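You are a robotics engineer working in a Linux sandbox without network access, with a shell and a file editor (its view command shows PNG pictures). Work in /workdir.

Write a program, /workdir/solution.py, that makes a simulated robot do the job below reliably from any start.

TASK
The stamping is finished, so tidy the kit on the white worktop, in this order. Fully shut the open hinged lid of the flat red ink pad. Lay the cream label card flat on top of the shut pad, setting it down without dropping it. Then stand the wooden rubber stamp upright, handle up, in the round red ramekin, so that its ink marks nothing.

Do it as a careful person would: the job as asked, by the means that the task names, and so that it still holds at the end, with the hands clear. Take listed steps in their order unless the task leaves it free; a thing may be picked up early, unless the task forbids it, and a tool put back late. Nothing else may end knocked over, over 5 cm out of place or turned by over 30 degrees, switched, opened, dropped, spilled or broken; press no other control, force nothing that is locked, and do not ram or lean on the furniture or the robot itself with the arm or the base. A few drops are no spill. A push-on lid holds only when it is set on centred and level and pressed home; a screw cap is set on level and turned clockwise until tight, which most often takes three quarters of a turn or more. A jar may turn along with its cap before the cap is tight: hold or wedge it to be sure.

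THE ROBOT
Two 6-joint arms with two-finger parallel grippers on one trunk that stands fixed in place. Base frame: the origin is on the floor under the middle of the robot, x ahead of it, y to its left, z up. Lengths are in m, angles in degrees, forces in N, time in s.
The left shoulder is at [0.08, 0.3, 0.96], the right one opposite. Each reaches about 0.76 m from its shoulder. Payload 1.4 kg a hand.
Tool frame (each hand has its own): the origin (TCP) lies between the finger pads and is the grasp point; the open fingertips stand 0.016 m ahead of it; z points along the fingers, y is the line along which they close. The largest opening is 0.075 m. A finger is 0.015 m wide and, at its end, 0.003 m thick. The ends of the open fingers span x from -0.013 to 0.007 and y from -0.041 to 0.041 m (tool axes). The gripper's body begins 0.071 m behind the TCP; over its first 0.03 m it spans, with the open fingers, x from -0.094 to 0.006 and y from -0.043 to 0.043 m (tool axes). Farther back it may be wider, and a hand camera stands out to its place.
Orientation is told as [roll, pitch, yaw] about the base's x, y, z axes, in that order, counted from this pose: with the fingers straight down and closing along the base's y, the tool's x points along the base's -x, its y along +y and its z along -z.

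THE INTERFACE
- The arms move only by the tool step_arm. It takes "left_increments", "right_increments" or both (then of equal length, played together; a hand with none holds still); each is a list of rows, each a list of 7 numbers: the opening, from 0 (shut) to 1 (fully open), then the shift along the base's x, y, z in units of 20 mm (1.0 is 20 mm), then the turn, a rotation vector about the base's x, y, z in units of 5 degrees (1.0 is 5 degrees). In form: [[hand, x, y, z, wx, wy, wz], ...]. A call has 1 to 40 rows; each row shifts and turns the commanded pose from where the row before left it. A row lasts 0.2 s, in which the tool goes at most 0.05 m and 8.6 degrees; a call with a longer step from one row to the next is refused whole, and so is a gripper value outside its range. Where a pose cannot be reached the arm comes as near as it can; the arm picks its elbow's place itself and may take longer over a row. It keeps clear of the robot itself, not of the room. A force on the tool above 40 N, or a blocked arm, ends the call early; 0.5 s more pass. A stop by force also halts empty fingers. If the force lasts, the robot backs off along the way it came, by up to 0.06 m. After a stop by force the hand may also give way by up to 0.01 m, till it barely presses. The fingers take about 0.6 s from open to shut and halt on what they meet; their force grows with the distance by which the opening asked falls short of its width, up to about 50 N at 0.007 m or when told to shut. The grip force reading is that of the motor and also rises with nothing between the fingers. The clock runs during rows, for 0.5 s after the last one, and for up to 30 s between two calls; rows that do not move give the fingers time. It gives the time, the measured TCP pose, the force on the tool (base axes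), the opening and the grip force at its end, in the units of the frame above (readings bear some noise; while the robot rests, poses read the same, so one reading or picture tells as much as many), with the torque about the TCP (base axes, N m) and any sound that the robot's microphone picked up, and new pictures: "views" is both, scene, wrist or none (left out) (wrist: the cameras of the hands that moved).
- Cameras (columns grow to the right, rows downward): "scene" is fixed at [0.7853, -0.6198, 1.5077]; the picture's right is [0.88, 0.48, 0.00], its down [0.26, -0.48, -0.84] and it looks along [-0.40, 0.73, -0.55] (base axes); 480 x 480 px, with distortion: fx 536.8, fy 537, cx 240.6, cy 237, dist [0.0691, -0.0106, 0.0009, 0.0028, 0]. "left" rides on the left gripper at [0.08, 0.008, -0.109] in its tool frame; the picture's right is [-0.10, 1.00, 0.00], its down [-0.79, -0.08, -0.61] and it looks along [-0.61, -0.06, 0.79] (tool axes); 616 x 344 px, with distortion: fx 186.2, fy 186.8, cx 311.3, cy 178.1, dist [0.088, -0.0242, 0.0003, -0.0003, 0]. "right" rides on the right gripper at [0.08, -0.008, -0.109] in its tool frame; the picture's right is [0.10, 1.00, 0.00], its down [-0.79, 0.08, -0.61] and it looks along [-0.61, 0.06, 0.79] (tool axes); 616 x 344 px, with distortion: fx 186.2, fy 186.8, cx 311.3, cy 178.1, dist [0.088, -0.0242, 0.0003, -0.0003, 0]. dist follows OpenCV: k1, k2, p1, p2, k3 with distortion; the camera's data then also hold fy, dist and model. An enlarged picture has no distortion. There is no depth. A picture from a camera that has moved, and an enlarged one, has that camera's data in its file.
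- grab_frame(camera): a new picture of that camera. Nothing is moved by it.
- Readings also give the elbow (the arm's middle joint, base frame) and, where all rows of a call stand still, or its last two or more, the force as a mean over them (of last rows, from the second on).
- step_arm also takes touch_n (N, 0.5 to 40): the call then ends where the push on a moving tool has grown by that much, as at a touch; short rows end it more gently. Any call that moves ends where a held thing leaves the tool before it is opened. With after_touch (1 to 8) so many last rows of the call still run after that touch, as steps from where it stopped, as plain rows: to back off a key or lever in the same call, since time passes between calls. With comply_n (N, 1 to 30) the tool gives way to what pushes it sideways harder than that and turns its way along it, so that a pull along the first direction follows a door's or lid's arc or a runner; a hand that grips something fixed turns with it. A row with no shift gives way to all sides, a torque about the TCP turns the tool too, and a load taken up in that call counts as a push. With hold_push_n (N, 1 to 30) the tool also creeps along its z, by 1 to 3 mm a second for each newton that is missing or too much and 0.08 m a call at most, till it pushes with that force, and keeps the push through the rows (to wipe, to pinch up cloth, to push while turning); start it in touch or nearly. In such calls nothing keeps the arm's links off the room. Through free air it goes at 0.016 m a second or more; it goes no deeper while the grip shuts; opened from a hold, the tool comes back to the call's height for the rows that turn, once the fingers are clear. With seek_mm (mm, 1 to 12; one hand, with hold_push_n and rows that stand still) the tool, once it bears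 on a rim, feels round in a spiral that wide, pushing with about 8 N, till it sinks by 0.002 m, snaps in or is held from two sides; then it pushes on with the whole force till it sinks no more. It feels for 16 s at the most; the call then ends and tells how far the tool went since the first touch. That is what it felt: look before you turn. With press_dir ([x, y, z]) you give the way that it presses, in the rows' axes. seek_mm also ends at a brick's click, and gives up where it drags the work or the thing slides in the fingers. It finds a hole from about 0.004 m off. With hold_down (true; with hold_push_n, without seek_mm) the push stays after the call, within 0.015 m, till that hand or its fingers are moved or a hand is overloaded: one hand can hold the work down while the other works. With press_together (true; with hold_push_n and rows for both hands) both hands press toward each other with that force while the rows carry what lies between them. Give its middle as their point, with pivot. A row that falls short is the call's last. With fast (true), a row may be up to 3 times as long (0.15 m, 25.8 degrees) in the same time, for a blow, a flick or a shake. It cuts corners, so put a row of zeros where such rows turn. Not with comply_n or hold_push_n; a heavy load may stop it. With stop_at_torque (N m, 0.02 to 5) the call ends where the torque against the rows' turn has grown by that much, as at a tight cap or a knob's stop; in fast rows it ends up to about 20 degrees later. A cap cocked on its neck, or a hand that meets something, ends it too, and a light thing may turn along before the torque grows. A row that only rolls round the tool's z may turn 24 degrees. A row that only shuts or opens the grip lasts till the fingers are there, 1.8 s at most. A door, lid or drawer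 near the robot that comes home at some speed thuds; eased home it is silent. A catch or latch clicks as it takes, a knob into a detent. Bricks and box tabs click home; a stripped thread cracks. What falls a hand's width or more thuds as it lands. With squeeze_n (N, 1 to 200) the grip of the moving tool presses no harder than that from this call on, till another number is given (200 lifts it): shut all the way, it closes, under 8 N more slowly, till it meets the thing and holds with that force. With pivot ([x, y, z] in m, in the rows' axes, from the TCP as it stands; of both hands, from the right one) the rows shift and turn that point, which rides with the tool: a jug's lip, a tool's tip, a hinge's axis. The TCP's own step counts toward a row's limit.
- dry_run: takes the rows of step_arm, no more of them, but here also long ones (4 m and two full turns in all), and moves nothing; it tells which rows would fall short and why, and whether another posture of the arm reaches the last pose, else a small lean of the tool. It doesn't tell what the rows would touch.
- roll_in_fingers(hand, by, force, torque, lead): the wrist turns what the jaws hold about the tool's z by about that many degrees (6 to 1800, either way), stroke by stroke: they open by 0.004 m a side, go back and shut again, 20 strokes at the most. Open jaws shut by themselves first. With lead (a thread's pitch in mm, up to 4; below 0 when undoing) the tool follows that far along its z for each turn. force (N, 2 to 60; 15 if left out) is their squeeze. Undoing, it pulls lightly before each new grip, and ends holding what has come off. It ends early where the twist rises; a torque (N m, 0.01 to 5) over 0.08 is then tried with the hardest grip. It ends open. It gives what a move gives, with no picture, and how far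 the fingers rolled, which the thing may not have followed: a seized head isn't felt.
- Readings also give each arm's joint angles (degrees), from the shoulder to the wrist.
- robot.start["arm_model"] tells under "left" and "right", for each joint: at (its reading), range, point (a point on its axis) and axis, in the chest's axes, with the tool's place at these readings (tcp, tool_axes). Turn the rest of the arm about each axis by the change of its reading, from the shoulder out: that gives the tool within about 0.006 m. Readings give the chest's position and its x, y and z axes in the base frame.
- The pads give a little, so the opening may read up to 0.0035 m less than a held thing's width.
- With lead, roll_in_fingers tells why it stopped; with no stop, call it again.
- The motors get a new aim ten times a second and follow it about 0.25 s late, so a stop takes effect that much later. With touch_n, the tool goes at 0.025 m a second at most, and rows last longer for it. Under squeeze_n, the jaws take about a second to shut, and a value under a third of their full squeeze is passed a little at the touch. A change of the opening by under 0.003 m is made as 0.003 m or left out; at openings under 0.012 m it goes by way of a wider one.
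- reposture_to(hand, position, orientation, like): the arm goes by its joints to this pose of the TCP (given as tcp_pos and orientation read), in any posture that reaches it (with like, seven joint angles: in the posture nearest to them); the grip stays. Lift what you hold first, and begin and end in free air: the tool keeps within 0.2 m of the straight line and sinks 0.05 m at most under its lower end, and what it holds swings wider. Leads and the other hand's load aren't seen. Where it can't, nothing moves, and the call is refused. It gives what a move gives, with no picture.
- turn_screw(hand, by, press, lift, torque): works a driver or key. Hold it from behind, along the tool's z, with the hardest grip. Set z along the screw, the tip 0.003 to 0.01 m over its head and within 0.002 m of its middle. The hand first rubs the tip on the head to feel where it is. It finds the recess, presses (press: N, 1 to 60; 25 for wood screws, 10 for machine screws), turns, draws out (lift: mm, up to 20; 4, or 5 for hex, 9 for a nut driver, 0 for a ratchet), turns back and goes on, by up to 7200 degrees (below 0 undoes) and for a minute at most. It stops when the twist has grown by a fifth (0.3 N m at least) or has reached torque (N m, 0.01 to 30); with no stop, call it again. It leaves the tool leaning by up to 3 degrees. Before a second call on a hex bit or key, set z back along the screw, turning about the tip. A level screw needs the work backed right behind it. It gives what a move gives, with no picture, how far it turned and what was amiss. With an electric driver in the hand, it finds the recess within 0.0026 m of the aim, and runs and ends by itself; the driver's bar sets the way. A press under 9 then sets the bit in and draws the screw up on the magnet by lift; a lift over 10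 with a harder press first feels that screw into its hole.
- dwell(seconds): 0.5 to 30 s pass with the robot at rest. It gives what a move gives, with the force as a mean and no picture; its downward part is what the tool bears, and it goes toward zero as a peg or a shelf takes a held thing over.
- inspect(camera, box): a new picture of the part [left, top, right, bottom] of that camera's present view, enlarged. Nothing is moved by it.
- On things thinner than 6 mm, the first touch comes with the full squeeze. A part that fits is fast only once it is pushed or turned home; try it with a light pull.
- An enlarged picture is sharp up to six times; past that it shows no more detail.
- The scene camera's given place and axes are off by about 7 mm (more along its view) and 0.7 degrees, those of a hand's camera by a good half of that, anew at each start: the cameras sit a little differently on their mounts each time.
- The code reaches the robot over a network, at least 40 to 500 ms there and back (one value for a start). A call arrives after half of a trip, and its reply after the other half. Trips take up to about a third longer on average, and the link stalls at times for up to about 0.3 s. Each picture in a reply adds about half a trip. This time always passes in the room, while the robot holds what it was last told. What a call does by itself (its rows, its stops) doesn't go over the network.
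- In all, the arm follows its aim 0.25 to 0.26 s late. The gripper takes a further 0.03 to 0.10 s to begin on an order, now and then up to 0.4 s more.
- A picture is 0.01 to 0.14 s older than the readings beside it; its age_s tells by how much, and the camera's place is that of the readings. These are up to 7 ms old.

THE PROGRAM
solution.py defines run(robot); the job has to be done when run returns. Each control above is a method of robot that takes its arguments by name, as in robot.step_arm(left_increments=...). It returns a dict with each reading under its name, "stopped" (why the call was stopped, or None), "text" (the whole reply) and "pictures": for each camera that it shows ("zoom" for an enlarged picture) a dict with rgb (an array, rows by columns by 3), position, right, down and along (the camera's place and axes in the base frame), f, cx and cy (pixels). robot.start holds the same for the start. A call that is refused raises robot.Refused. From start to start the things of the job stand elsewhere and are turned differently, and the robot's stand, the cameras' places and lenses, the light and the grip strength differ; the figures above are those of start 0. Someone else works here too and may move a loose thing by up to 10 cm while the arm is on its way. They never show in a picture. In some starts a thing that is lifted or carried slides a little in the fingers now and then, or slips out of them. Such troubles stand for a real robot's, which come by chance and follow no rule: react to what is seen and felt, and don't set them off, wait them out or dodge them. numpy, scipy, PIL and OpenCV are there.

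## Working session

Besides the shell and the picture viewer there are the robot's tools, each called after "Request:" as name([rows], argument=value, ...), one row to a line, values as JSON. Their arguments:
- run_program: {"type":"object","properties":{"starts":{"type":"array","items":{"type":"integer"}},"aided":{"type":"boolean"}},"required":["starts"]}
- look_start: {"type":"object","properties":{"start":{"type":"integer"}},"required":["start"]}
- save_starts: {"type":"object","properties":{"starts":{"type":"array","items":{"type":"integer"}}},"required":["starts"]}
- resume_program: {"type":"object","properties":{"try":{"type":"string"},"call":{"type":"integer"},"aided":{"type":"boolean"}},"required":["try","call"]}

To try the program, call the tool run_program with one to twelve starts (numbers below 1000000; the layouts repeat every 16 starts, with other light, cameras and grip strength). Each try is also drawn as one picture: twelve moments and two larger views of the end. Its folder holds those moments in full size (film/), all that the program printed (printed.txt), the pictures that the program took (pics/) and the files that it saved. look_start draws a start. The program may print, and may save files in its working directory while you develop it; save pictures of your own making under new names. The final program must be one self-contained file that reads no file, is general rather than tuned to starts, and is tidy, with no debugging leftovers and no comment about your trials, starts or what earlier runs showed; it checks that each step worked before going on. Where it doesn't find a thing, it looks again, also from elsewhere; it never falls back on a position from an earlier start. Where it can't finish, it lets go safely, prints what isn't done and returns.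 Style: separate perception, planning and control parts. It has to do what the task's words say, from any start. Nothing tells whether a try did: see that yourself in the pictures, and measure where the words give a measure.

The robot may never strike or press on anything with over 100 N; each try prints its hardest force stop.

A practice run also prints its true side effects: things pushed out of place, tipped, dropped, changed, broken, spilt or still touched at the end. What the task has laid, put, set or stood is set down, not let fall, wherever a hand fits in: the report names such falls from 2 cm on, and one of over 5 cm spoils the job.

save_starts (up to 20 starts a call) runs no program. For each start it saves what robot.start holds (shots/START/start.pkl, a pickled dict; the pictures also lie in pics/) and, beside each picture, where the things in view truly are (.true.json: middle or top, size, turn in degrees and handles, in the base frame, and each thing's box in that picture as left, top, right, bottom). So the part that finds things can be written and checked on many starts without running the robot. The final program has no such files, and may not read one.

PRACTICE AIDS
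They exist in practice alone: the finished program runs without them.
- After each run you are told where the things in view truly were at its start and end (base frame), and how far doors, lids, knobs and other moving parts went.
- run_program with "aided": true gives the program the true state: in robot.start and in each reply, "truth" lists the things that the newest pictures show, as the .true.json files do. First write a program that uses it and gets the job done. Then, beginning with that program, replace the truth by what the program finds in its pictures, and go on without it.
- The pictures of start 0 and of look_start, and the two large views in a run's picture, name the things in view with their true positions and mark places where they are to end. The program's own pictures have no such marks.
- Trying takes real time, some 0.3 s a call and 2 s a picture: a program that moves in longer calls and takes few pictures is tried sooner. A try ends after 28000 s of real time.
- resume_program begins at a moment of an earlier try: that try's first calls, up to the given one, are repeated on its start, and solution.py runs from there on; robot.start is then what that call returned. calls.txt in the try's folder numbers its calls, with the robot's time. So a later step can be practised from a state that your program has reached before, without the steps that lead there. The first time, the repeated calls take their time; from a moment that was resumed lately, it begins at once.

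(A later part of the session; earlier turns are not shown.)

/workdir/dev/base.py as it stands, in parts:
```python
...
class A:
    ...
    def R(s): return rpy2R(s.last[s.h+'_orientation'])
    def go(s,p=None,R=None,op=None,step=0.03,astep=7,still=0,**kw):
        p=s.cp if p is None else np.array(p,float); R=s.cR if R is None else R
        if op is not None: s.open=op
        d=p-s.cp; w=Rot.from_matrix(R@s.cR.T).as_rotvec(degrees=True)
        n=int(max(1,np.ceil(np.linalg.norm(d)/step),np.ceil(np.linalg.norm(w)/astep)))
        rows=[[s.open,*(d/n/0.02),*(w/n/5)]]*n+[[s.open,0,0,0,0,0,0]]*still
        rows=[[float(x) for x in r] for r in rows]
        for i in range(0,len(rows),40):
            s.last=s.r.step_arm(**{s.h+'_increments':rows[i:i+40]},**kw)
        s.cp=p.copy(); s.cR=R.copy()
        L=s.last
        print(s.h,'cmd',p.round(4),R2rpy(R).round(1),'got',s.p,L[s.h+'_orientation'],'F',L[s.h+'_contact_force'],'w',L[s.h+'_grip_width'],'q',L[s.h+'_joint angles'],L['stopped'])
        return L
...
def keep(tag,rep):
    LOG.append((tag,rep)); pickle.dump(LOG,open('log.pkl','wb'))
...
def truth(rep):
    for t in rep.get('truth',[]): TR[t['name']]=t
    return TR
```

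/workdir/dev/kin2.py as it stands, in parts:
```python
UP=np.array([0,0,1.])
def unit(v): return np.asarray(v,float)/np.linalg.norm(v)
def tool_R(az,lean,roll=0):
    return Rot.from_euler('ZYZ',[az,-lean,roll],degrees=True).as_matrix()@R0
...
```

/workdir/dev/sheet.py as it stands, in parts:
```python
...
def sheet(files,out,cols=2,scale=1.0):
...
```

View /workdir/pics/a.png

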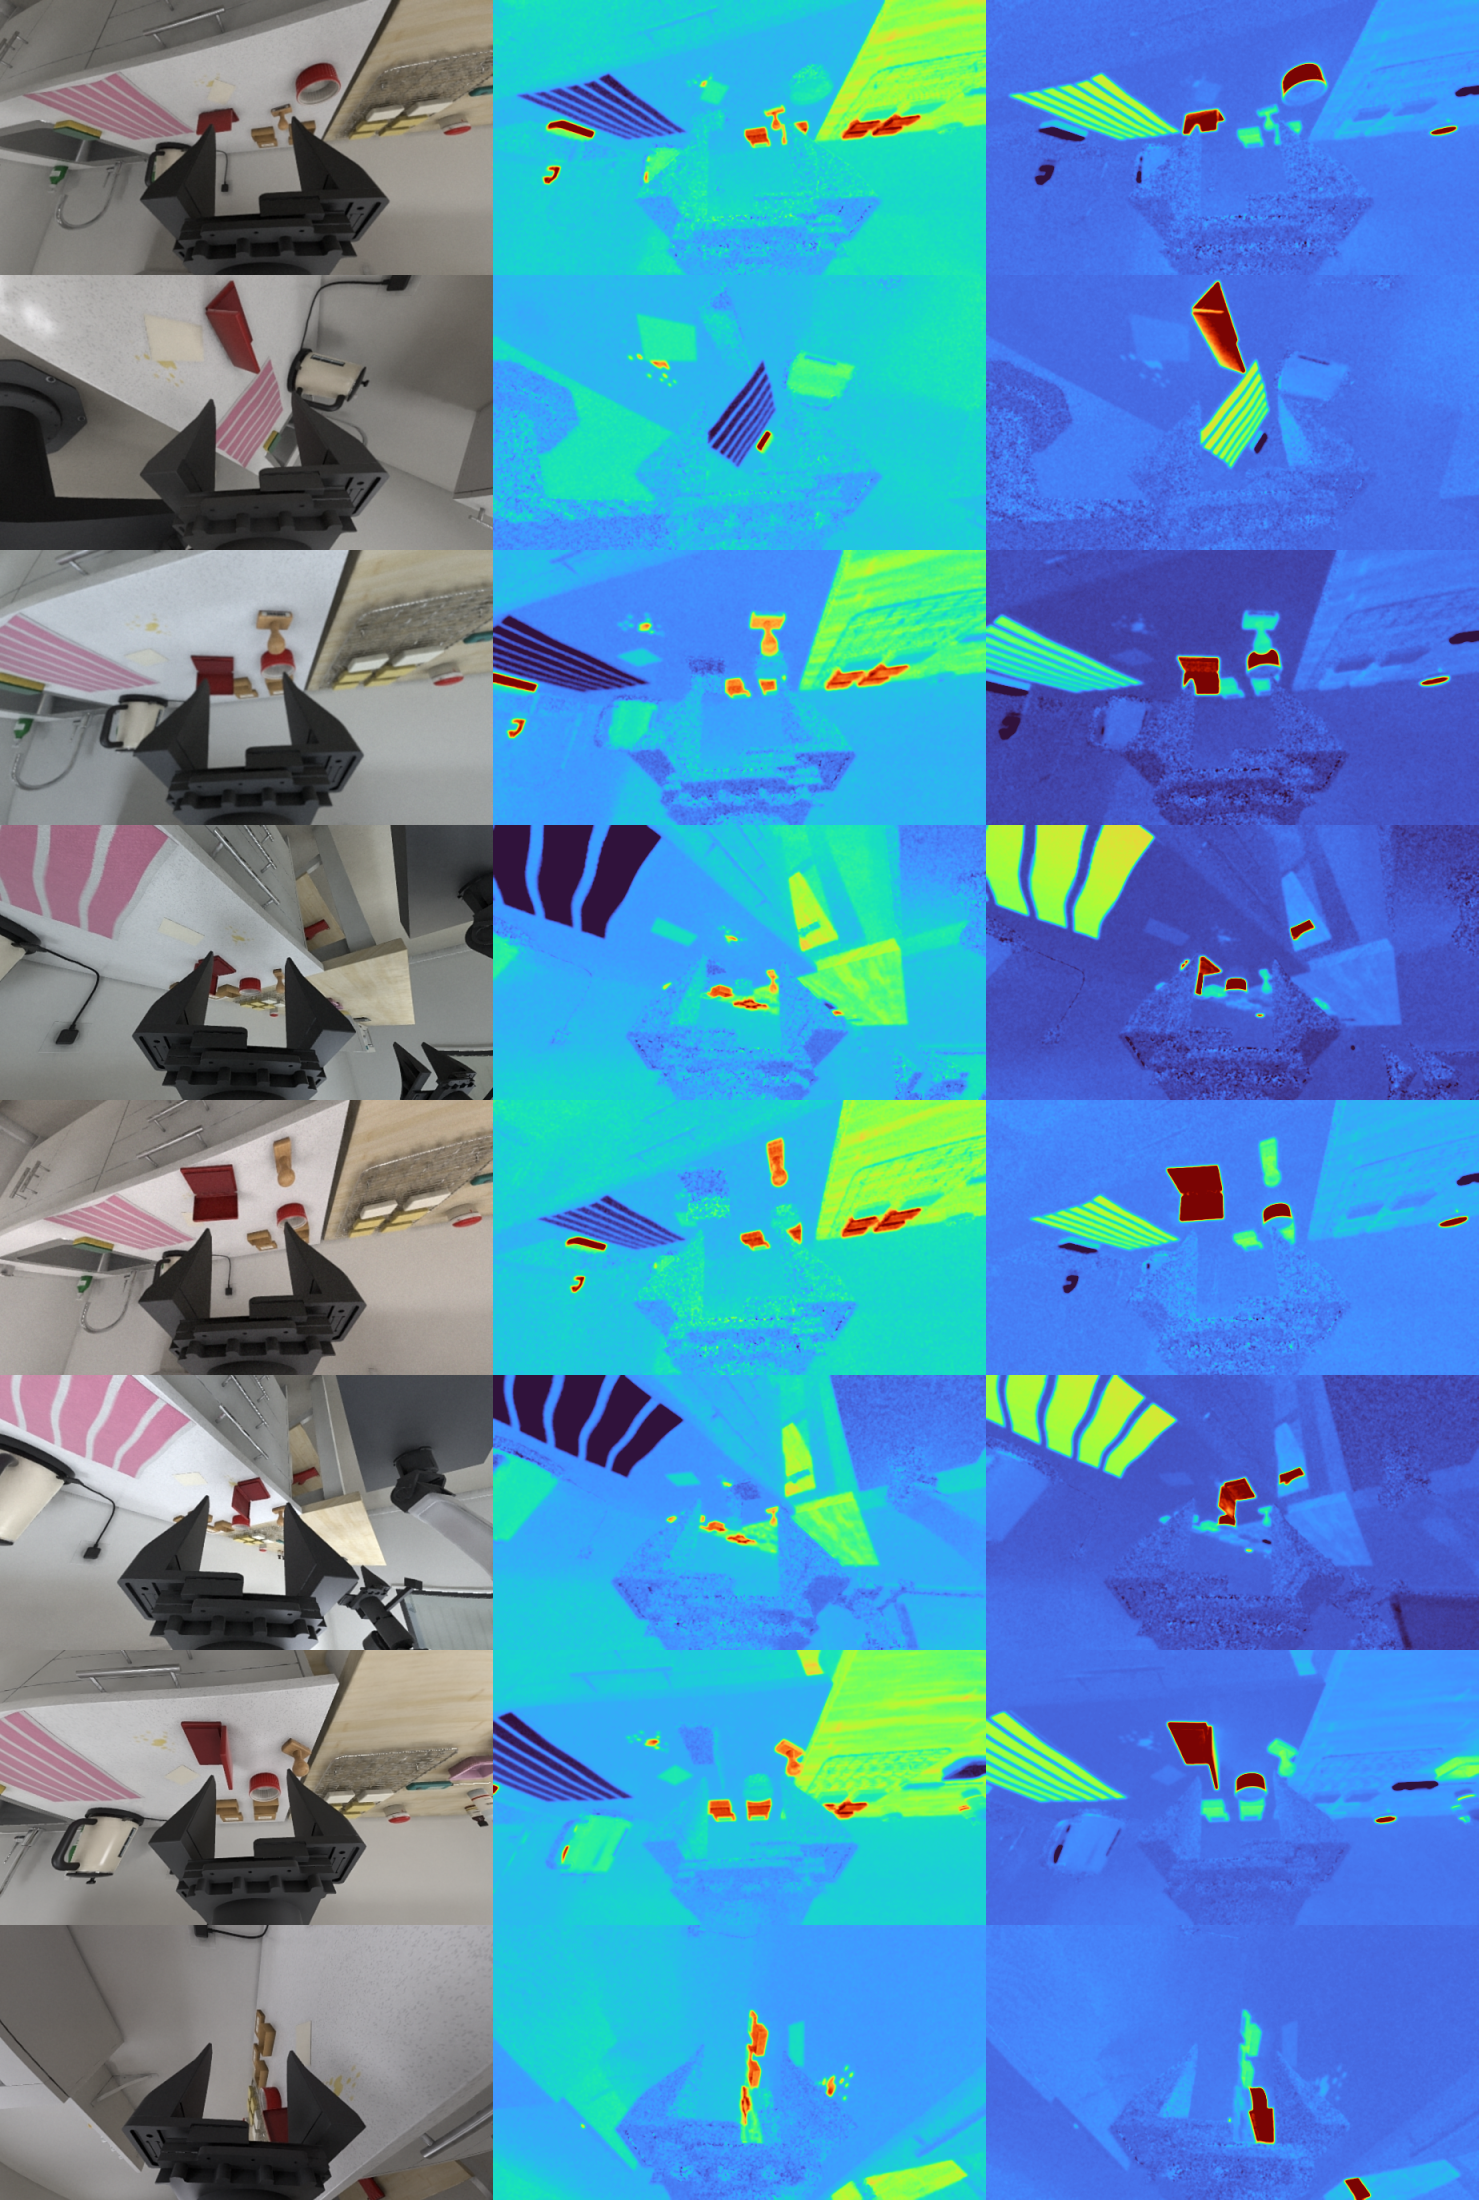

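```bash
cd /workdir; sed -i "s/^        print(s.h,'cmd'/        log(s.h,'cmd'/" dev/base.py; cat >> dev/base.py <<'EOF'
def log(*a):
    with open('log.txt','a') as f: print(*a,file=f)
EOF
cat dev/base.py dev/kin2.py > solution.py; cat >> solution.py <<'EOF'
TIP=np.array([0,0,0.016])
def run(robot):
    L=A(robot,'left'); Rr=A(robot,'right')
    keep('start',robot.start); T=truth(robot.start)
    L.go([0.28,0.3,1.02]); Rr.go([0.28,-0.3,1.02])
    Rr.go([0.25,-0.45,1.12],tool_R(-40,40))
    L.go([0.33,0.25,1.1],tool_R(-15,40),op=0)
    def st():
        truth(L.last); log('    ',T['ink pad lid']['now'],T['ink pad']['centre'],T['ink pad']['yaw'],T['ink pad']['tilt'],T['label card']['centre'],T['label card']['yaw'],T['label card']['tilt'],[k for k in L.last if 'sound' in k or 'hear' in k], L.last['text'].split('\n')[-1] if 'chest axes' not in L.last['text'].split('\n')[-1] else '')
    h=np.array(T['ink pad lid']['pivot']); c=np.array(T['ink pad']['centre']); d=c-h; d[2]=0; d=unit(d)
    az=np.degrees(np.arctan2(c[1]-0.3,c[0]-0.06)); R=tool_R(az,45)
    def pt(a,off=0.0095,r=0.06):
        a=np.radians(a); return h+r*(d*np.cos(a)+UP*np.sin(a))+off*(-d*np.sin(a)+UP*np.cos(a))
    L.go(pt(92,0.035)+UP*0.07-R@TIP,R,views='scene'); st()
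    L.go(pt(92,0.035)-R@TIP,R,views='both'); st()
    for a in [92,80,70,60,50,40,30,20,10,5,0]:
        L.go(pt(a)-R@TIP,step=0.005,views='scene' if a in(70,40,10,0) else 'none'); st()
    for k in range(4):
        L.go(L.cp-UP*0.003,step=0.003); st()
    L.go(L.cp+UP*0.06,views='both'); st()
    # card
    c=np.array(T['label card']['centre']); az=np.degrees(np.arctan2(c[1]-0.3,c[0]-0.06)); R=tool_R(az,35)
    L.go(c+UP*0.04-R@TIP,R); st()
    L.go(c+UP*0.016-R@TIP,R,views='both'); st()
    for k in range(10):
        L.go(L.cp-UP*0.003,step=0.003); st()
    for k in range(4):
        L.go(L.cp-[0.025,0,0],step=0.005,views='scene'); st()
    L.go(L.cp+UP*0.06,views='both'); st()
EOF
```

```text
(no output)
```

Request:
run_program(starts=[1], aided=true)

```text
start 1: the program ran to its end; ended at 57 s after 39 calls; force stops 0; side effects: none; picture: runs/007_start1/film.png
truly, at the start (base frame, m): ink pad lid middle [0.558, 0.06, 0.955], turned to 92.2 degrees (shut 0.0, open 180.0); label card middle [0.497, 0.108, 0.911], turned -42.0 degrees; ink pad middle [0.601, 0.06, 0.917], turned 90.0 degrees; rubber stamp middle [0.615, 0.262, 0.949], turned -77.0 degrees; ramekin middle [0.512, 0.344, 0.933], turned -7.0 degrees; dish cloth middle [0.536, -0.231, 0.911], its own corners [[0.381, -0.072, 0.911], [0.378, -0.375, 0.911], [0.682, -0.383, 0.911], [0.684, -0.081, 0.911]], 100% lying open; sponge middle [0.54, -0.445, 0.926]; top drawer middle [0.624, 0.067, 0.786], slid to 0.0 (shut 0.0, open 0.475)
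truly, at the end (base frame, m): ink pad lid middle [0.658, 0.066, 0.927], turned to 3.6 degrees (shut 0.0, open 180.0); label card middle [0.415, 0.106, 0.911], turned -43.0 degrees; ink pad middle [0.658, 0.066, 0.917], turned 90.0 degrees; rubber stamp middle [0.615, 0.262, 0.949], turned -77.0 degrees; ramekin middle [0.512, 0.344, 0.933], turned -7.0 degrees; top drawer middle [0.624, 0.067, 0.786], slid to 0.0 (shut 0.0, open 0.475); sponge middle [0.54, -0.445, 0.926]; kraft soap box middle [0.76, 0.18, 0.926], turned -90.0 degrees; dish cloth middle [0.536, -0.231, 0.911], its own corners [[0.381, -0.072, 0.911], [0.378, -0.375, 0.911], [0.682, -0.383, 0.911], [0.684, -0.081, 0.911]], 100% lying open; second drawer middle [0.624, 0.067, 0.641], slid to 0.0 (shut 0.0, open 0.475); kraft soap box middle [0.76, 0.33, 0.926], turned -90.0 degrees
truly, parts that move: ink pad lid turns from 0 (shut) to 180 (open) degrees: 92.2 at the start, 3.6 to 92.2 on the way, 3.6 at the end; top drawer slides from 0 (shut) to 475 (open) mm: 0 at the start, 0 to 0 on the way, 0 at the end; kettle switch turns from 0 (shut) to 14 (open) degrees: 0 at the start, 0 to 0 on the way, 0 at the end; second drawer slides from 0 (shut) to 475 (open) mm: 0 at the start, 0 to 0 on the way, 0 at the end
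```

```bash
cd /workdir; D=$(ls -dt runs/*/ | head -1); echo $D; sed 's/ w 0.*//' $D/log.txt
```

```text
runs/007_start1/
left cmd [0.28 0.3  1.02] [ 0.3  0.1 -0.7] got [0.2792 0.2994 1.0166] [0.3, 0.9, -0.7] F [-0.6, 1.2, -2.8]
right cmd [ 0.28 -0.3   1.02] [0.5 0.  0.8] got [ 0.279  -0.2991  1.0158] [0.5, 0.7, 0.7] F [-1.9, 1.2, -3.6]
right cmd [ 0.25 -0.45  1.12] [  0. -40. -40.] got [ 0.2488 -0.4501  1.1169] [-0.7, -39.3, -39.2] F [-0.1, 2.8, -3.4]
left cmd [0.33 0.25 1.1 ] [  0. -40. -15.] got [0.3301 0.2515 1.0995] [-0.1, -39.4, -14.4] F [1.8, 1.6, 1.7]
left cmd [0.5186 0.0646 1.0591] [  0.  -45.  -23.9] got [0.5139 0.0676 1.0594] [-0.4, -44.6, -23.7] F [-9.3, 5.1, -5.9]
     92.2 [0.601, 0.06, 0.917] 90.0 0 [0.497, 0.108, 0.911] -42.0 0 [] 
left cmd [0.5186 0.0646 0.9891] [  0.  -45.  -23.9] got [0.519  0.0646 0.9879] [-0.4, -44.7, -23.7] F [5.6, -2.7, 2.5]
     92.2 [0.601, 0.06, 0.917] 90.0 0 [0.497, 0.108, 0.911] -42.0 0 [] 
left cmd [0.5441 0.0646 0.9899] [  0.  -45.  -23.9] got [0.5422 0.0644 0.9933] [-0.1, -45.6, -23.7] F [-6.9, 2.5, -2.6]
     92.2 [0.601, 0.06, 0.917] 90.0 0 [0.497, 0.108, 0.911] -42.0 0 [] 
left cmd [0.5567 0.0646 0.9911] [  0.  -45.  -23.9] got [0.5545 0.0643 0.9948] [-0.1, -45.6, -23.7] F [-7.3, 2.4, -3.1]
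     82.7 [0.601, 0.06, 0.917] 90.0 0 [0.497, 0.108, 0.911] -42.0 0 [] 
left cmd [0.5673 0.0646 0.9899] [  0.  -45.  -23.9] got [0.5652 0.0638 0.9935] [-0.2, -45.7, -23.7] F [-6.8, 3.0, -2.6]
     73.8 [0.601, 0.06, 0.917] 90.0 0 [0.497, 0.108, 0.911] -42.0 0 [] 
left cmd [0.5774 0.0646 0.987 ] [  0.  -45.  -23.9] got [0.575  0.0635 0.9911] [-0.2, -45.6, -23.7] F [-11.3, 4.8, -4.3]
     65.5 [0.601, 0.06, 0.917] 90.0 0 [0.497, 0.108, 0.911] -42.0 0 [] 
left cmd [0.5869 0.0646 0.9824] [  0.  -45.  -23.9] got [0.5853 0.064  0.9871] [-0.1, -45.6, -23.7] F [-6.3, 1.3, -1.5]
     51.7 [0.601, 0.06, 0.917] 90.0 0 [0.497, 0.108, 0.911] -42.0 0 [] 
left cmd [0.5955 0.0646 0.9762] [  0.  -45.  -23.9] got [0.5933 0.0642 0.9803] [-0.1, -45.5, -23.7] F [-7.2, 2.7, -3.6]
     3.6 [0.637, 0.065, 0.917] 90.0 0 [0.497, 0.108, 0.911] -42.0 0 [] 
left cmd [0.6029 0.0646 0.9685] [  0.  -45.  -23.9] got [0.6004 0.0634 0.9729] [-0.1, -45.4, -23.8] F [-8.0, 2.1, -2.5]
     3.6 [0.654, 0.067, 0.917] 89.0 0 [0.497, 0.108, 0.911] -42.0 0 [] 
left cmd [0.6088 0.0646 0.9598] [  0.  -45.  -23.9] got [0.6049 0.0643 0.9646] [-0.1, -45.0, -23.8] F [-4.1, 0.7, -0.6]
     3.6 [0.654, 0.067, 0.917] 89.0 0 [0.497, 0.108, 0.911] -42.0 0 [] 
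left cmd [0.6131 0.0646 0.9501] [  0.  -45.  -23.9] got [0.6104 0.0641 0.9564] [-0.1, -45.3, -23.7] F [-3.0, 0.4, 1.5]
     3.6 [0.654, 0.067, 0.917] 89.0 0 [0.497, 0.108, 0.911] -42.0 0 [] 
left cmd [0.6146 0.0646 0.945 ] [  0.  -45.  -23.9] got [0.6126 0.0636 0.9527] [-0.1, -45.5, -23.7] F [-2.4, 1.4, 1.5]
     3.6 [0.654, 0.067, 0.917] 89.0 0 [0.497, 0.108, 0.911] -42.0 0 [] 
left cmd [0.6157 0.0646 0.9398] [  0.  -45.  -23.9] got [0.6151 0.0636 0.9499] [-0.1, -45.7, -23.7] F [-0.1, -0.3, 2.4]
     3.6 [0.654, 0.067, 0.917] 89.0 0 [0.497, 0.108, 0.911] -42.0 0 [] 
left cmd [0.6157 0.0646 0.9368] [  0.  -45.  -23.9] got [0.6148 0.0637 0.9451] [-0.1, -45.6, -23.7] F [-3.9, 0.7, 0.5]
     3.6 [0.654, 0.067, 0.917] 89.0 0 [0.497, 0.108, 0.911] -42.0 0 [] 
left cmd [0.6157 0.0646 0.9338] [  0.  -45.  -23.9] got [0.6148 0.0635 0.9416] [-0.1, -45.7, -23.7] F [1.7, -1.1, 1.7]
     3.6 [0.654, 0.067, 0.917] 90.0 0 [0.497, 0.108, 0.911] -42.0 0 [] 
left cmd [0.6157 0.0646 0.9308] [  0.  -45.  -23.9] got [0.6163 0.0631 0.9414] [-0.1, -46.1, -23.7] F [2.0, -1.4, 2.4]
     3.6 [0.656, 0.067, 0.917] 90.0 0 [0.497, 0.108, 0.911] -42.0 0 [] 
left cmd [0.6157 0.0646 0.9278] [  0.  -45.  -23.9] got [0.6177 0.0624 0.9407] [-0.1, -46.6, -23.7] F [0.8, -1.7, 2.2]
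     3.6 [0.658, 0.066, 0.917] 90.0 0 [0.497, 0.108, 0.911] -42.0 0 [] 
left cmd [0.6157 0.0646 0.9878] [  0.  -45.  -23.9] got [0.6155 0.0637 0.9957] [-0.1, -45.9, -23.7] F [-1.3, -0.3, -0.1]
     3.6 [0.658, 0.066, 0.917] 90.0 0 [0.497, 0.108, 0.911] -42.0 0 [] 
left cmd [0.4886 0.1117 0.9641] [  0.  -35.  -23.7] got [0.4916 0.1126 0.9612] [-0.4, -34.5, -23.5] F [7.1, -2.4, 2.1]
     3.6 [0.658, 0.066, 0.917] 90.0 0 [0.497, 0.108, 0.911] -42.0 0 [] 
left cmd [0.4886 0.1117 0.9401] [  0.  -35.  -23.7] got [0.4882 0.1128 0.9396] [-0.4, -34.4, -23.5] F [-1.1, 0.6, -0.4]
     3.6 [0.658, 0.066, 0.917] 90.0 0 [0.497, 0.108, 0.911] -42.0 0 [] 
left cmd [0.4886 0.1117 0.9371] [  0.  -35.  -23.7] got [0.4892 0.112  0.9388] [-0.4, -34.7, -23.5] F [5.5, -0.6, 2.5]
     3.6 [0.658, 0.066, 0.917] 90.0 0 [0.497, 0.108, 0.911] -42.0 0 [] 
left cmd [0.4886 0.1117 0.9341] [  0.  -35.  -23.7] got [0.489  0.1126 0.9365] [-0.4, -34.7, -23.5] F [2.0, -0.2, 1.5]
     3.6 [0.658, 0.066, 0.917] 90.0 0 [0.497, 0.108, 0.911] -42.0 0 [] 
left cmd [0.4886 0.1117 0.9311] [  0.  -35.  -23.7] got [0.4885 0.1128 0.9342] [-0.4, -34.8, -23.5] F [2.2, 0.5, 1.1]
     3.6 [0.658, 0.066, 0.917] 90.0 0 [0.497, 0.108, 0.911] -42.0 0 [] 
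left cmd [0.4886 0.1117 0.9281] [  0.  -35.  -23.7] got [0.4886 0.1127 0.9317] [-0.4, -34.9, -23.5] F [2.0, 0.1, 1.3]
     3.6 [0.658, 0.066, 0.917] 90.0 0 [0.497, 0.108, 0.911] -42.0 0 [] 
left cmd [0.4886 0.1117 0.9251] [  0.  -35.  -23.7] got [0.4892 0.1123 0.9307] [-0.4, -35.2, -23.5] F [0.7, -0.6, 2.3]
     3.6 [0.658, 0.066, 0.917] 90.0 0 [0.497, 0.108, 0.911] -42.0 0 [] 
left cmd [0.4886 0.1117 0.9221] [  0.  -35.  -23.7] got [0.4893 0.1122 0.9289] [-0.4, -35.3, -23.6] F [-0.6, 1.0, 1.5]
     3.6 [0.658, 0.066, 0.917] 90.0 0 [0.497, 0.108, 0.911] -42.0 0 [] 
left cmd [0.4886 0.1117 0.9191] [  0.  -35.  -23.7] got [0.4904 0.1113 0.9277] [-0.4, -35.6, -23.6] F [5.4, -1.9, 2.4]
     3.6 [0.658, 0.066, 0.917] 90.0 0 [0.497, 0.108, 0.911] -42.0 0 [] 
left cmd [0.4886 0.1117 0.9161] [  0.  -35.  -23.7] got [0.4918 0.111  0.9274] [-0.4, -36.0, -23.5] F [1.9, 0.6, 2.9]
     3.6 [0.658, 0.066, 0.917] 90.0 0 [0.498, 0.107, 0.911] -42.0 0 [] 
left cmd [0.4886 0.1117 0.9131] [  0.  -35.  -23.7] got [0.4937 0.1102 0.9271] [-0.4, -36.6, -23.6] F [2.2, -0.6, 3.9]
     3.6 [0.658, 0.066, 0.917] 90.0 0 [0.5, 0.107, 0.911] -42.0 0 [] 
left cmd [0.4886 0.1117 0.9101] [  0.  -35.  -23.7] got [0.4954 0.1094 0.9268] [-0.4, -37.2, -23.5] F [2.2, -0.8, 5.4]
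     3.6 [0.658, 0.066, 0.917] 90.0 0 [0.502, 0.106, 0.911] -42.0 0 [] 
left cmd [0.4636 0.1117 0.9101] [  0.  -35.  -23.7] got [0.482  0.1079 0.9271] [0.1, -39.5, -23.4] F [6.5, -1.3, 3.1]
     3.6 [0.658, 0.066, 0.917] 90.0 0 [0.491, 0.105, 0.911] -42.0 0 [] 
left cmd [0.4386 0.1117 0.9101] [  0.  -35.  -23.7] got [0.4571 0.1073 0.927 ] [0.0, -39.5, -23.3] F [5.1, -1.6, 2.2]
     3.6 [0.658, 0.066, 0.917] 90.0 0 [0.469, 0.104, 0.911] -43.0 0 [] 
left cmd [0.4136 0.1117 0.9101] [  0.  -35.  -23.7] got [0.4314 0.1064 0.9269] [-0.2, -39.6, -23.2] F [5.4, -2.6, 3.1]
     3.6 [0.658, 0.066, 0.917] 90.0 0 [0.445, 0.103, 0.911] -43.0 0 [] 
left cmd [0.3886 0.1117 0.9101] [  0.  -35.  -23.7] got [0.4066 0.1054 0.9272] [-0.3, -39.6, -23.1] F [5.5, -1.6, 3.1]
     3.6 [0.658, 0.066, 0.917] 90.0 0 [0.422, 0.102, 0.911] -43.0 0 [] 
left cmd [0.3886 0.1117 0.9701] [  0.  -35.  -23.7] got [0.3882 0.1156 0.9649] [0.4, -34.2, -23.6] F [-1.8, 0.7, -3.1]
     3.6 [0.658, 0.066, 0.917] 90.0 0 [0.415, 0.106, 0.911] -43.0 0 [] 
```

```bash
cd /workdir; D=runs/007_start1; ls $D/pics/*.png | tr '\n' ' '; sed -n 8,16p $D/calls.txt; python3 - <<'EOF'
import cv2,glob,sys
sys.path.insert(0,'dev'); from sheet import sheet
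fs=sorted(glob.glob('runs/007_start1/pics/*scene.png'))[1:9]
sheet([cv2.imread(f)[100:330,110:340] for f in fs],'pics/a.png',4,1.7)
EOF
```

```text
runs/007_start1/pics/000_left.png runs/007_start1/pics/000_right.png runs/007_start1/pics/000_scene.png runs/007_start1/pics/006_scene.png runs/007_start1/pics/007_left.png runs/007_start1/pics/007_scene.png runs/007_start1/pics/010_scene.png runs/007_start1/pics/013_scene.png runs/007_start1/pics/016_scene.png runs/007_start1/pics/018_scene.png runs/007_start1/pics/023_left.png runs/007_start1/pics/023_scene.png runs/007_start1/pics/025_left.png runs/007_start1/pics/025_scene.png runs/007_start1/pics/038_scene.png runs/007_start1/pics/039_scene.png runs/007_start1/pics/040_scene.png runs/007_start1/pics/041_scene.png runs/007_start1/pics/042_left.png runs/007_start1/pics/042_scene.png 8 15.4 s step_arm
9 16.7 s step_arm
10 18.1 s step_arm
11 19.4 s step_arm
12 20.7 s step_arm
13 22.1 s step_arm
14 23.4 s step_arm
15 24.8 s step_arm
16 25.9 s step_arm
```

View /workdir/pics/a.png

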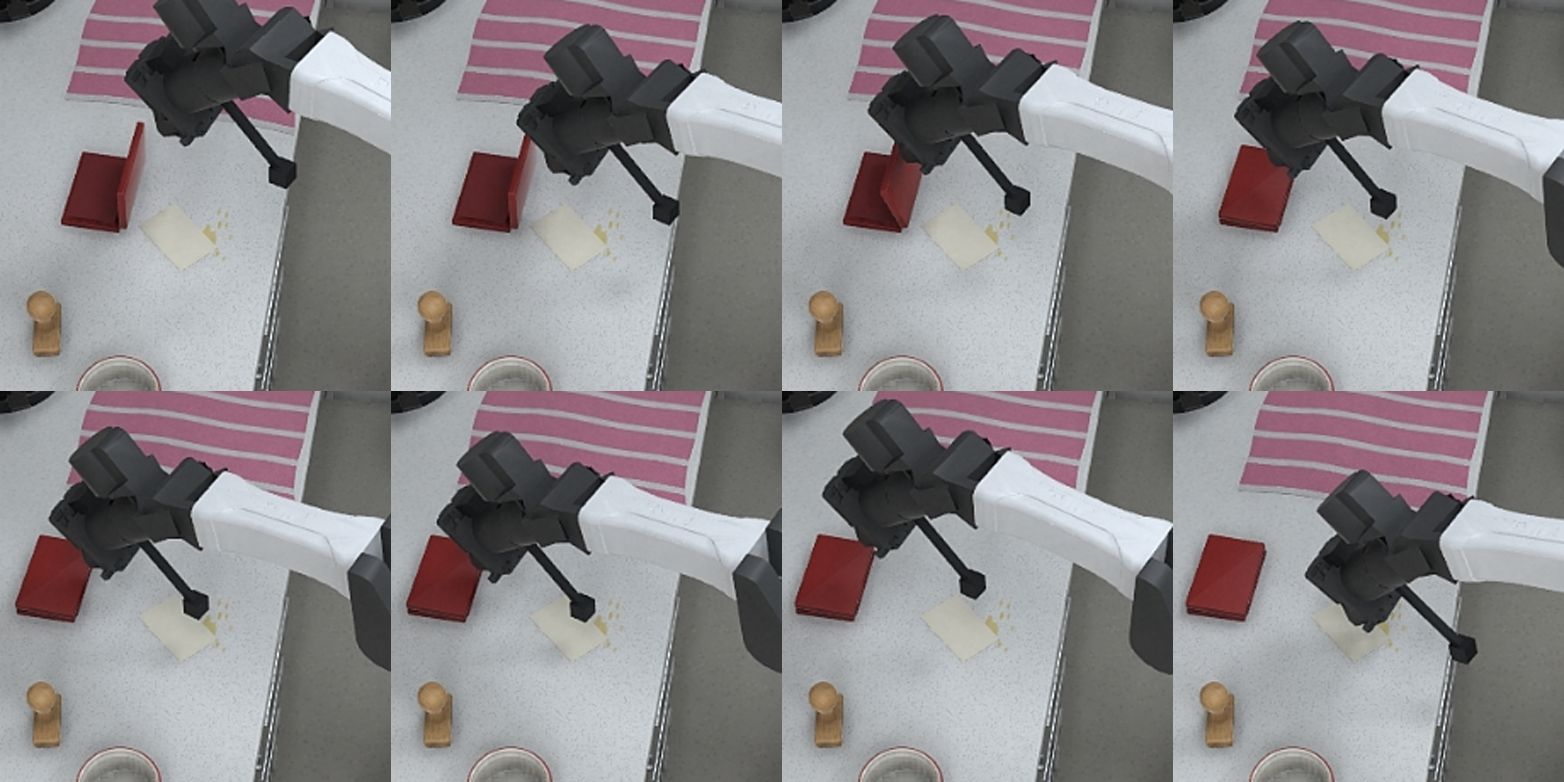

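```bash
cd /workdir; cat dev/base.py dev/kin2.py > solution.py; cat >> solution.py <<'EOF'
TIP=np.array([0,0,0.016])
def run(robot):
    L=A(robot,'left'); Rr=A(robot,'right')
    keep('start',robot.start); T=truth(robot.start)
    known=set(robot.start)
    L.go([0.28,0.3,1.02]); 
    L.go([0.33,0.25,1.1],tool_R(-15,40),op=0)
    def st():
        truth(L.last); log('    ',T['ink pad lid']['now'],T['ink pad']['centre'],T['ink pad']['yaw'],T['ink pad']['tilt'],{k:v for k,v in L.last.items() if k not in known and 'allow' not in k})
    h=np.array(T['ink pad lid']['pivot']); c=np.array(T['ink pad']['centre']); d=c-h; d[2]=0; d=unit(d)
    az=np.degrees(np.arctan2(c[1]-0.3,c[0]-0.06)); R=tool_R(az,45)
    def pt(a,off=0.0095,r=0.06):
        a=np.radians(a); return h+r*(d*np.cos(a)+UP*np.sin(a))+off*(-d*np.sin(a)+UP*np.cos(a))
    L.go(pt(92,0.035)+UP*0.07-R@TIP,R,views='scene'); st()
    L.go(pt(92,0.035)-R@TIP,R); st()
    for a in [92,80,70,60,50,40,20]:
        L.go(pt(a)-R@TIP,step=0.005); st()
    h=np.array(T['ink pad lid']['pivot']); c=np.array(T['ink pad']['centre']); d=c-h; d[2]=0; d=unit(d)
    L.go(pt(20,r=0.055)-R@TIP,step=0.01,views='scene'); st()
    L.go(pt(2,r=0.055)-R@TIP,step=0.005); st()
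    for k in range(14):
        L.go(L.cp-UP*0.006,step=0.003); st()
        if T['ink pad lid']['now']<0.5: break
    L.go(L.cp+UP*0.1,views='both'); st()
EOF
```

```text
(no output)
```

Request:
run_program(starts=[17,33,3], aided=true)

```text
start 17: the program ran to its end; ended at 34 s after 22 calls; force stops 0; side effects: none; picture: runs/008_start17/film.png
truly, at the start (base frame, m): ink pad lid middle [0.558, 0.06, 0.955], turned to 92.2 degrees (shut 0.0, open 180.0); label card middle [0.497, 0.108, 0.911], turned -42.0 degrees; ink pad middle [0.601, 0.06, 0.917], turned 90.0 degrees; rubber stamp middle [0.615, 0.262, 0.949], turned -77.0 degrees; ramekin middle [0.512, 0.344, 0.933], turned -7.0 degrees; dish cloth middle [0.536, -0.231, 0.911], its own corners [[0.381, -0.072, 0.911], [0.378, -0.375, 0.911], [0.682, -0.383, 0.911], [0.684, -0.081, 0.911]], 100% lying open; sponge middle [0.54, -0.445, 0.926]; top drawer middle [0.624, 0.067, 0.786], slid to 0.0 (shut 0.0, open 0.475)
truly, at the end (base frame, m): ink pad lid middle [0.61, 0.057, 0.925], turned to 0.0 degrees (shut 0.0, open 180.0); label card middle [0.497, 0.108, 0.911], turned -42.0 degrees; ink pad middle [0.609, 0.057, 0.917], turned 90.0 degrees; rubber stamp middle [0.615, 0.262, 0.949], turned -77.0 degrees; ramekin middle [0.512, 0.344, 0.933], turned -7.0 degrees; kraft soap box middle [0.76, 0.18, 0.926], turned -90.0 degrees; top drawer middle [0.624, 0.067, 0.786], slid to 0.0 (shut 0.0, open 0.475); dish cloth middle [0.536, -0.231, 0.911], its own corners [[0.381, -0.072, 0.911], [0.378, -0.375, 0.911], [0.682, -0.383, 0.911], [0.684, -0.081, 0.911]], 100% lying open; sponge middle [0.54, -0.445, 0.926]; kettle switch middle [0.773, -0.193,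 0.948], turned to 0.0 degrees (shut 0.0, open 14.0); soap box lid middle [0.89, 0.18, 0.918], turned -90.0 degrees; kraft soap box middle [0.76, 0.33, 0.926], turned -90.0 degrees; second drawer middle [0.624, 0.067, 0.641], slid to 0.0 (shut 0.0, open 0.475); kettle base cord middle [0.945, -0.11, 0.955]; soap box lid middle [0.89, 0.33, 0.918], turned -90.0 degrees; kettle middle [0.797, -0.29, 1.024], turned -180.0 degrees
truly, parts that move: ink pad lid turns from 0 (shut) to 180 (open) degrees: 92.2 at the start, -0 to 92.2 on the way, 0 at the end; top drawer slides from 0 (shut) to 475 (open) mm: 0 at the start, 0 to 0 on the way, 0 at the end; kettle switch turns from 0 (shut) to 14 (open) degrees: 0 at the start, 0 to 0 on the way, 0 at the end; second drawer slides from 0 (shut) to 475 (open) mm: 0 at the start, 0 to 0 on the way, 0 at the end

start 33: the program ran to its end; ended at 28 s after 21 calls; force stops 0; side effects: none; picture: runs/008_start33/film.png
truly, at the start (base frame, m): ink pad lid middle [0.558, 0.06, 0.955], turned to 92.2 degrees (shut 0.0, open 180.0); label card middle [0.497, 0.108, 0.911], turned -42.0 degrees; ink pad middle [0.601, 0.06, 0.917], turned 90.0 degrees; rubber stamp middle [0.615, 0.262, 0.949], turned -77.0 degrees; ramekin middle [0.512, 0.344, 0.933], turned -7.0 degrees; dish cloth middle [0.536, -0.231, 0.911], its own corners [[0.381, -0.072, 0.911], [0.378, -0.375, 0.911], [0.682, -0.383, 0.911], [0.684, -0.081, 0.911]], 100% lying open; sponge middle [0.54, -0.445, 0.926]; top drawer middle [0.624, 0.067, 0.786], slid to 0.0 (shut 0.0, open 0.475)
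truly, at the end (base frame, m): ink pad lid middle [0.611, 0.056, 0.925], turned to 0.0 degrees (shut 0.0, open 180.0); label card middle [0.497, 0.108, 0.911], turned -42.0 degrees; ink pad middle [0.61, 0.056, 0.917], turned 90.0 degrees; rubber stamp middle [0.615, 0.262, 0.949], turned -77.0 degrees; ramekin middle [0.512, 0.344, 0.933], turned -7.0 degrees; kraft soap box middle [0.76, 0.18, 0.926], turned -90.0 degrees; top drawer middle [0.624, 0.067, 0.786], slid to 0.0 (shut 0.0, open 0.475); dish cloth middle [0.536, -0.231, 0.911], its own corners [[0.381, -0.072, 0.911], [0.378, -0.375, 0.911], [0.682, -0.383, 0.911], [0.684, -0.081, 0.911]], 100% lying open; sponge middle [0.54, -0.445, 0.926]; kettle switch middle [0.773, -0.193, 0.948], turned to 0.0 degrees (shut 0.0, open 14.0); soap box lid middle [0.89, 0.18, 0.918], turned -90.0 degrees; kraft soap box middle [0.76, 0.33, 0.926], turned -90.0 degrees; second drawer middle [0.624, 0.067, 0.641], slid to 0.0 (shut 0.0, open 0.475); kettle base cord middle [0.945, -0.11, 0.955]; soap box lid middle [0.89, 0.33, 0.918], turned -90.0 degrees; kettle middle [0.797, -0.29, 1.024], turned -180.0 degrees
truly, parts that move: ink pad lid turns from 0 (shut) to 180 (open) degrees: 92.2 at the start, -0 to 92.2 on the way, 0 at the end; top drawer slides from 0 (shut) to 475 (open) mm: 0 at the start, 0 to 0 on the way, 0 at the end; second drawer slides from 0 (shut) to 475 (open) mm: 0 at the start, 0 to 0 on the way, 0 at the end; kettle switch turns from 0 (shut) to 14 (open) degrees: 0 at the start, 0 to 0 on the way, 0 at the end

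start 3: the program ran to its end; ended at 39 s after 21 calls; force stops 0; side effects: none; picture: runs/008_start3/film.png
truly, at the start (base frame, m): ink pad lid middle [0.45, 0.102, 0.955], turned to 92.2 degrees (shut 0.0, open 180.0); label card middle [0.541, -0.043, 0.911], turned 98.0 degrees; ink pad middle [0.49, 0.116, 0.917], turned 108.0 degrees; rubber stamp middle [0.47, 0.358, 0.949], turned 34.0 degrees; ramekin middle [0.621, 0.325, 0.933], turned 153.0 degrees; dish cloth middle [0.536, -0.281, 0.911], its own corners [[0.381, -0.122, 0.911], [0.378, -0.425, 0.911], [0.682, -0.433, 0.911], [0.684, -0.131, 0.911]], 100% lying open; sponge middle [0.54, -0.495, 0.926]; top drawer middle [0.624, 0.017, 0.786], slid to 0.0 (shut 0.0, open 0.475)
truly, at the end (base frame, m): ink pad lid middle [0.535, 0.197, 0.925], turned to -0.0 degrees (shut 0.0, open 180.0); label card middle [0.541, -0.043, 0.911], turned 98.0 degrees; ink pad middle [0.534, 0.196, 0.917], turned 124.0 degrees; rubber stamp middle [0.47, 0.358, 0.949], turned 34.0 degrees; ramekin middle [0.621, 0.325, 0.933], turned 153.0 degrees; dish cloth middle [0.536, -0.281, 0.911], its own corners [[0.381, -0.122, 0.911], [0.378, -0.425, 0.911], [0.682, -0.433, 0.911], [0.684, -0.131, 0.911]], 100% lying open; kraft soap box middle [0.76, 0.28, 0.926], turned -90.0 degrees; kraft soap box middle [0.76, 0.13, 0.926], turned -90.0 degrees; top drawer middle [0.624, 0.017, 0.786], slid to 0.0 (shut 0.0, open 0.475); sponge middle [0.54, -0.495, 0.926]; goat milk soap bar middle [0.711, 0.515, 0.929], turned -87.0 degrees; soap box lid middle [0.89, 0.28, 0.918], turned -90.0 degrees; soap box lid middle [0.89, 0.13, 0.918], turned -90.0 degrees; turmeric soap bar middle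 [0.793, 0.515, 0.929], turned -93.0 degrees; second drawer middle [0.624, 0.017, 0.641], slid to 0.0 (shut 0.0, open 0.475); cooling rack middle [0.73, 0.565, 0.909], turned 0.0 degrees
truly, parts that move: ink pad lid turns from 0 (shut) to 180 (open) degrees: 92.2 at the start, -0 to 93 on the way, -0 at the end; top drawer slides from 0 (shut) to 475 (open) mm: 0 at the start, 0 to 0 on the way, 0 at the end; second drawer slides from 0 (shut) to 475 (open) mm: 0 at the start, 0 to 0 on the way, 0 at the end
```

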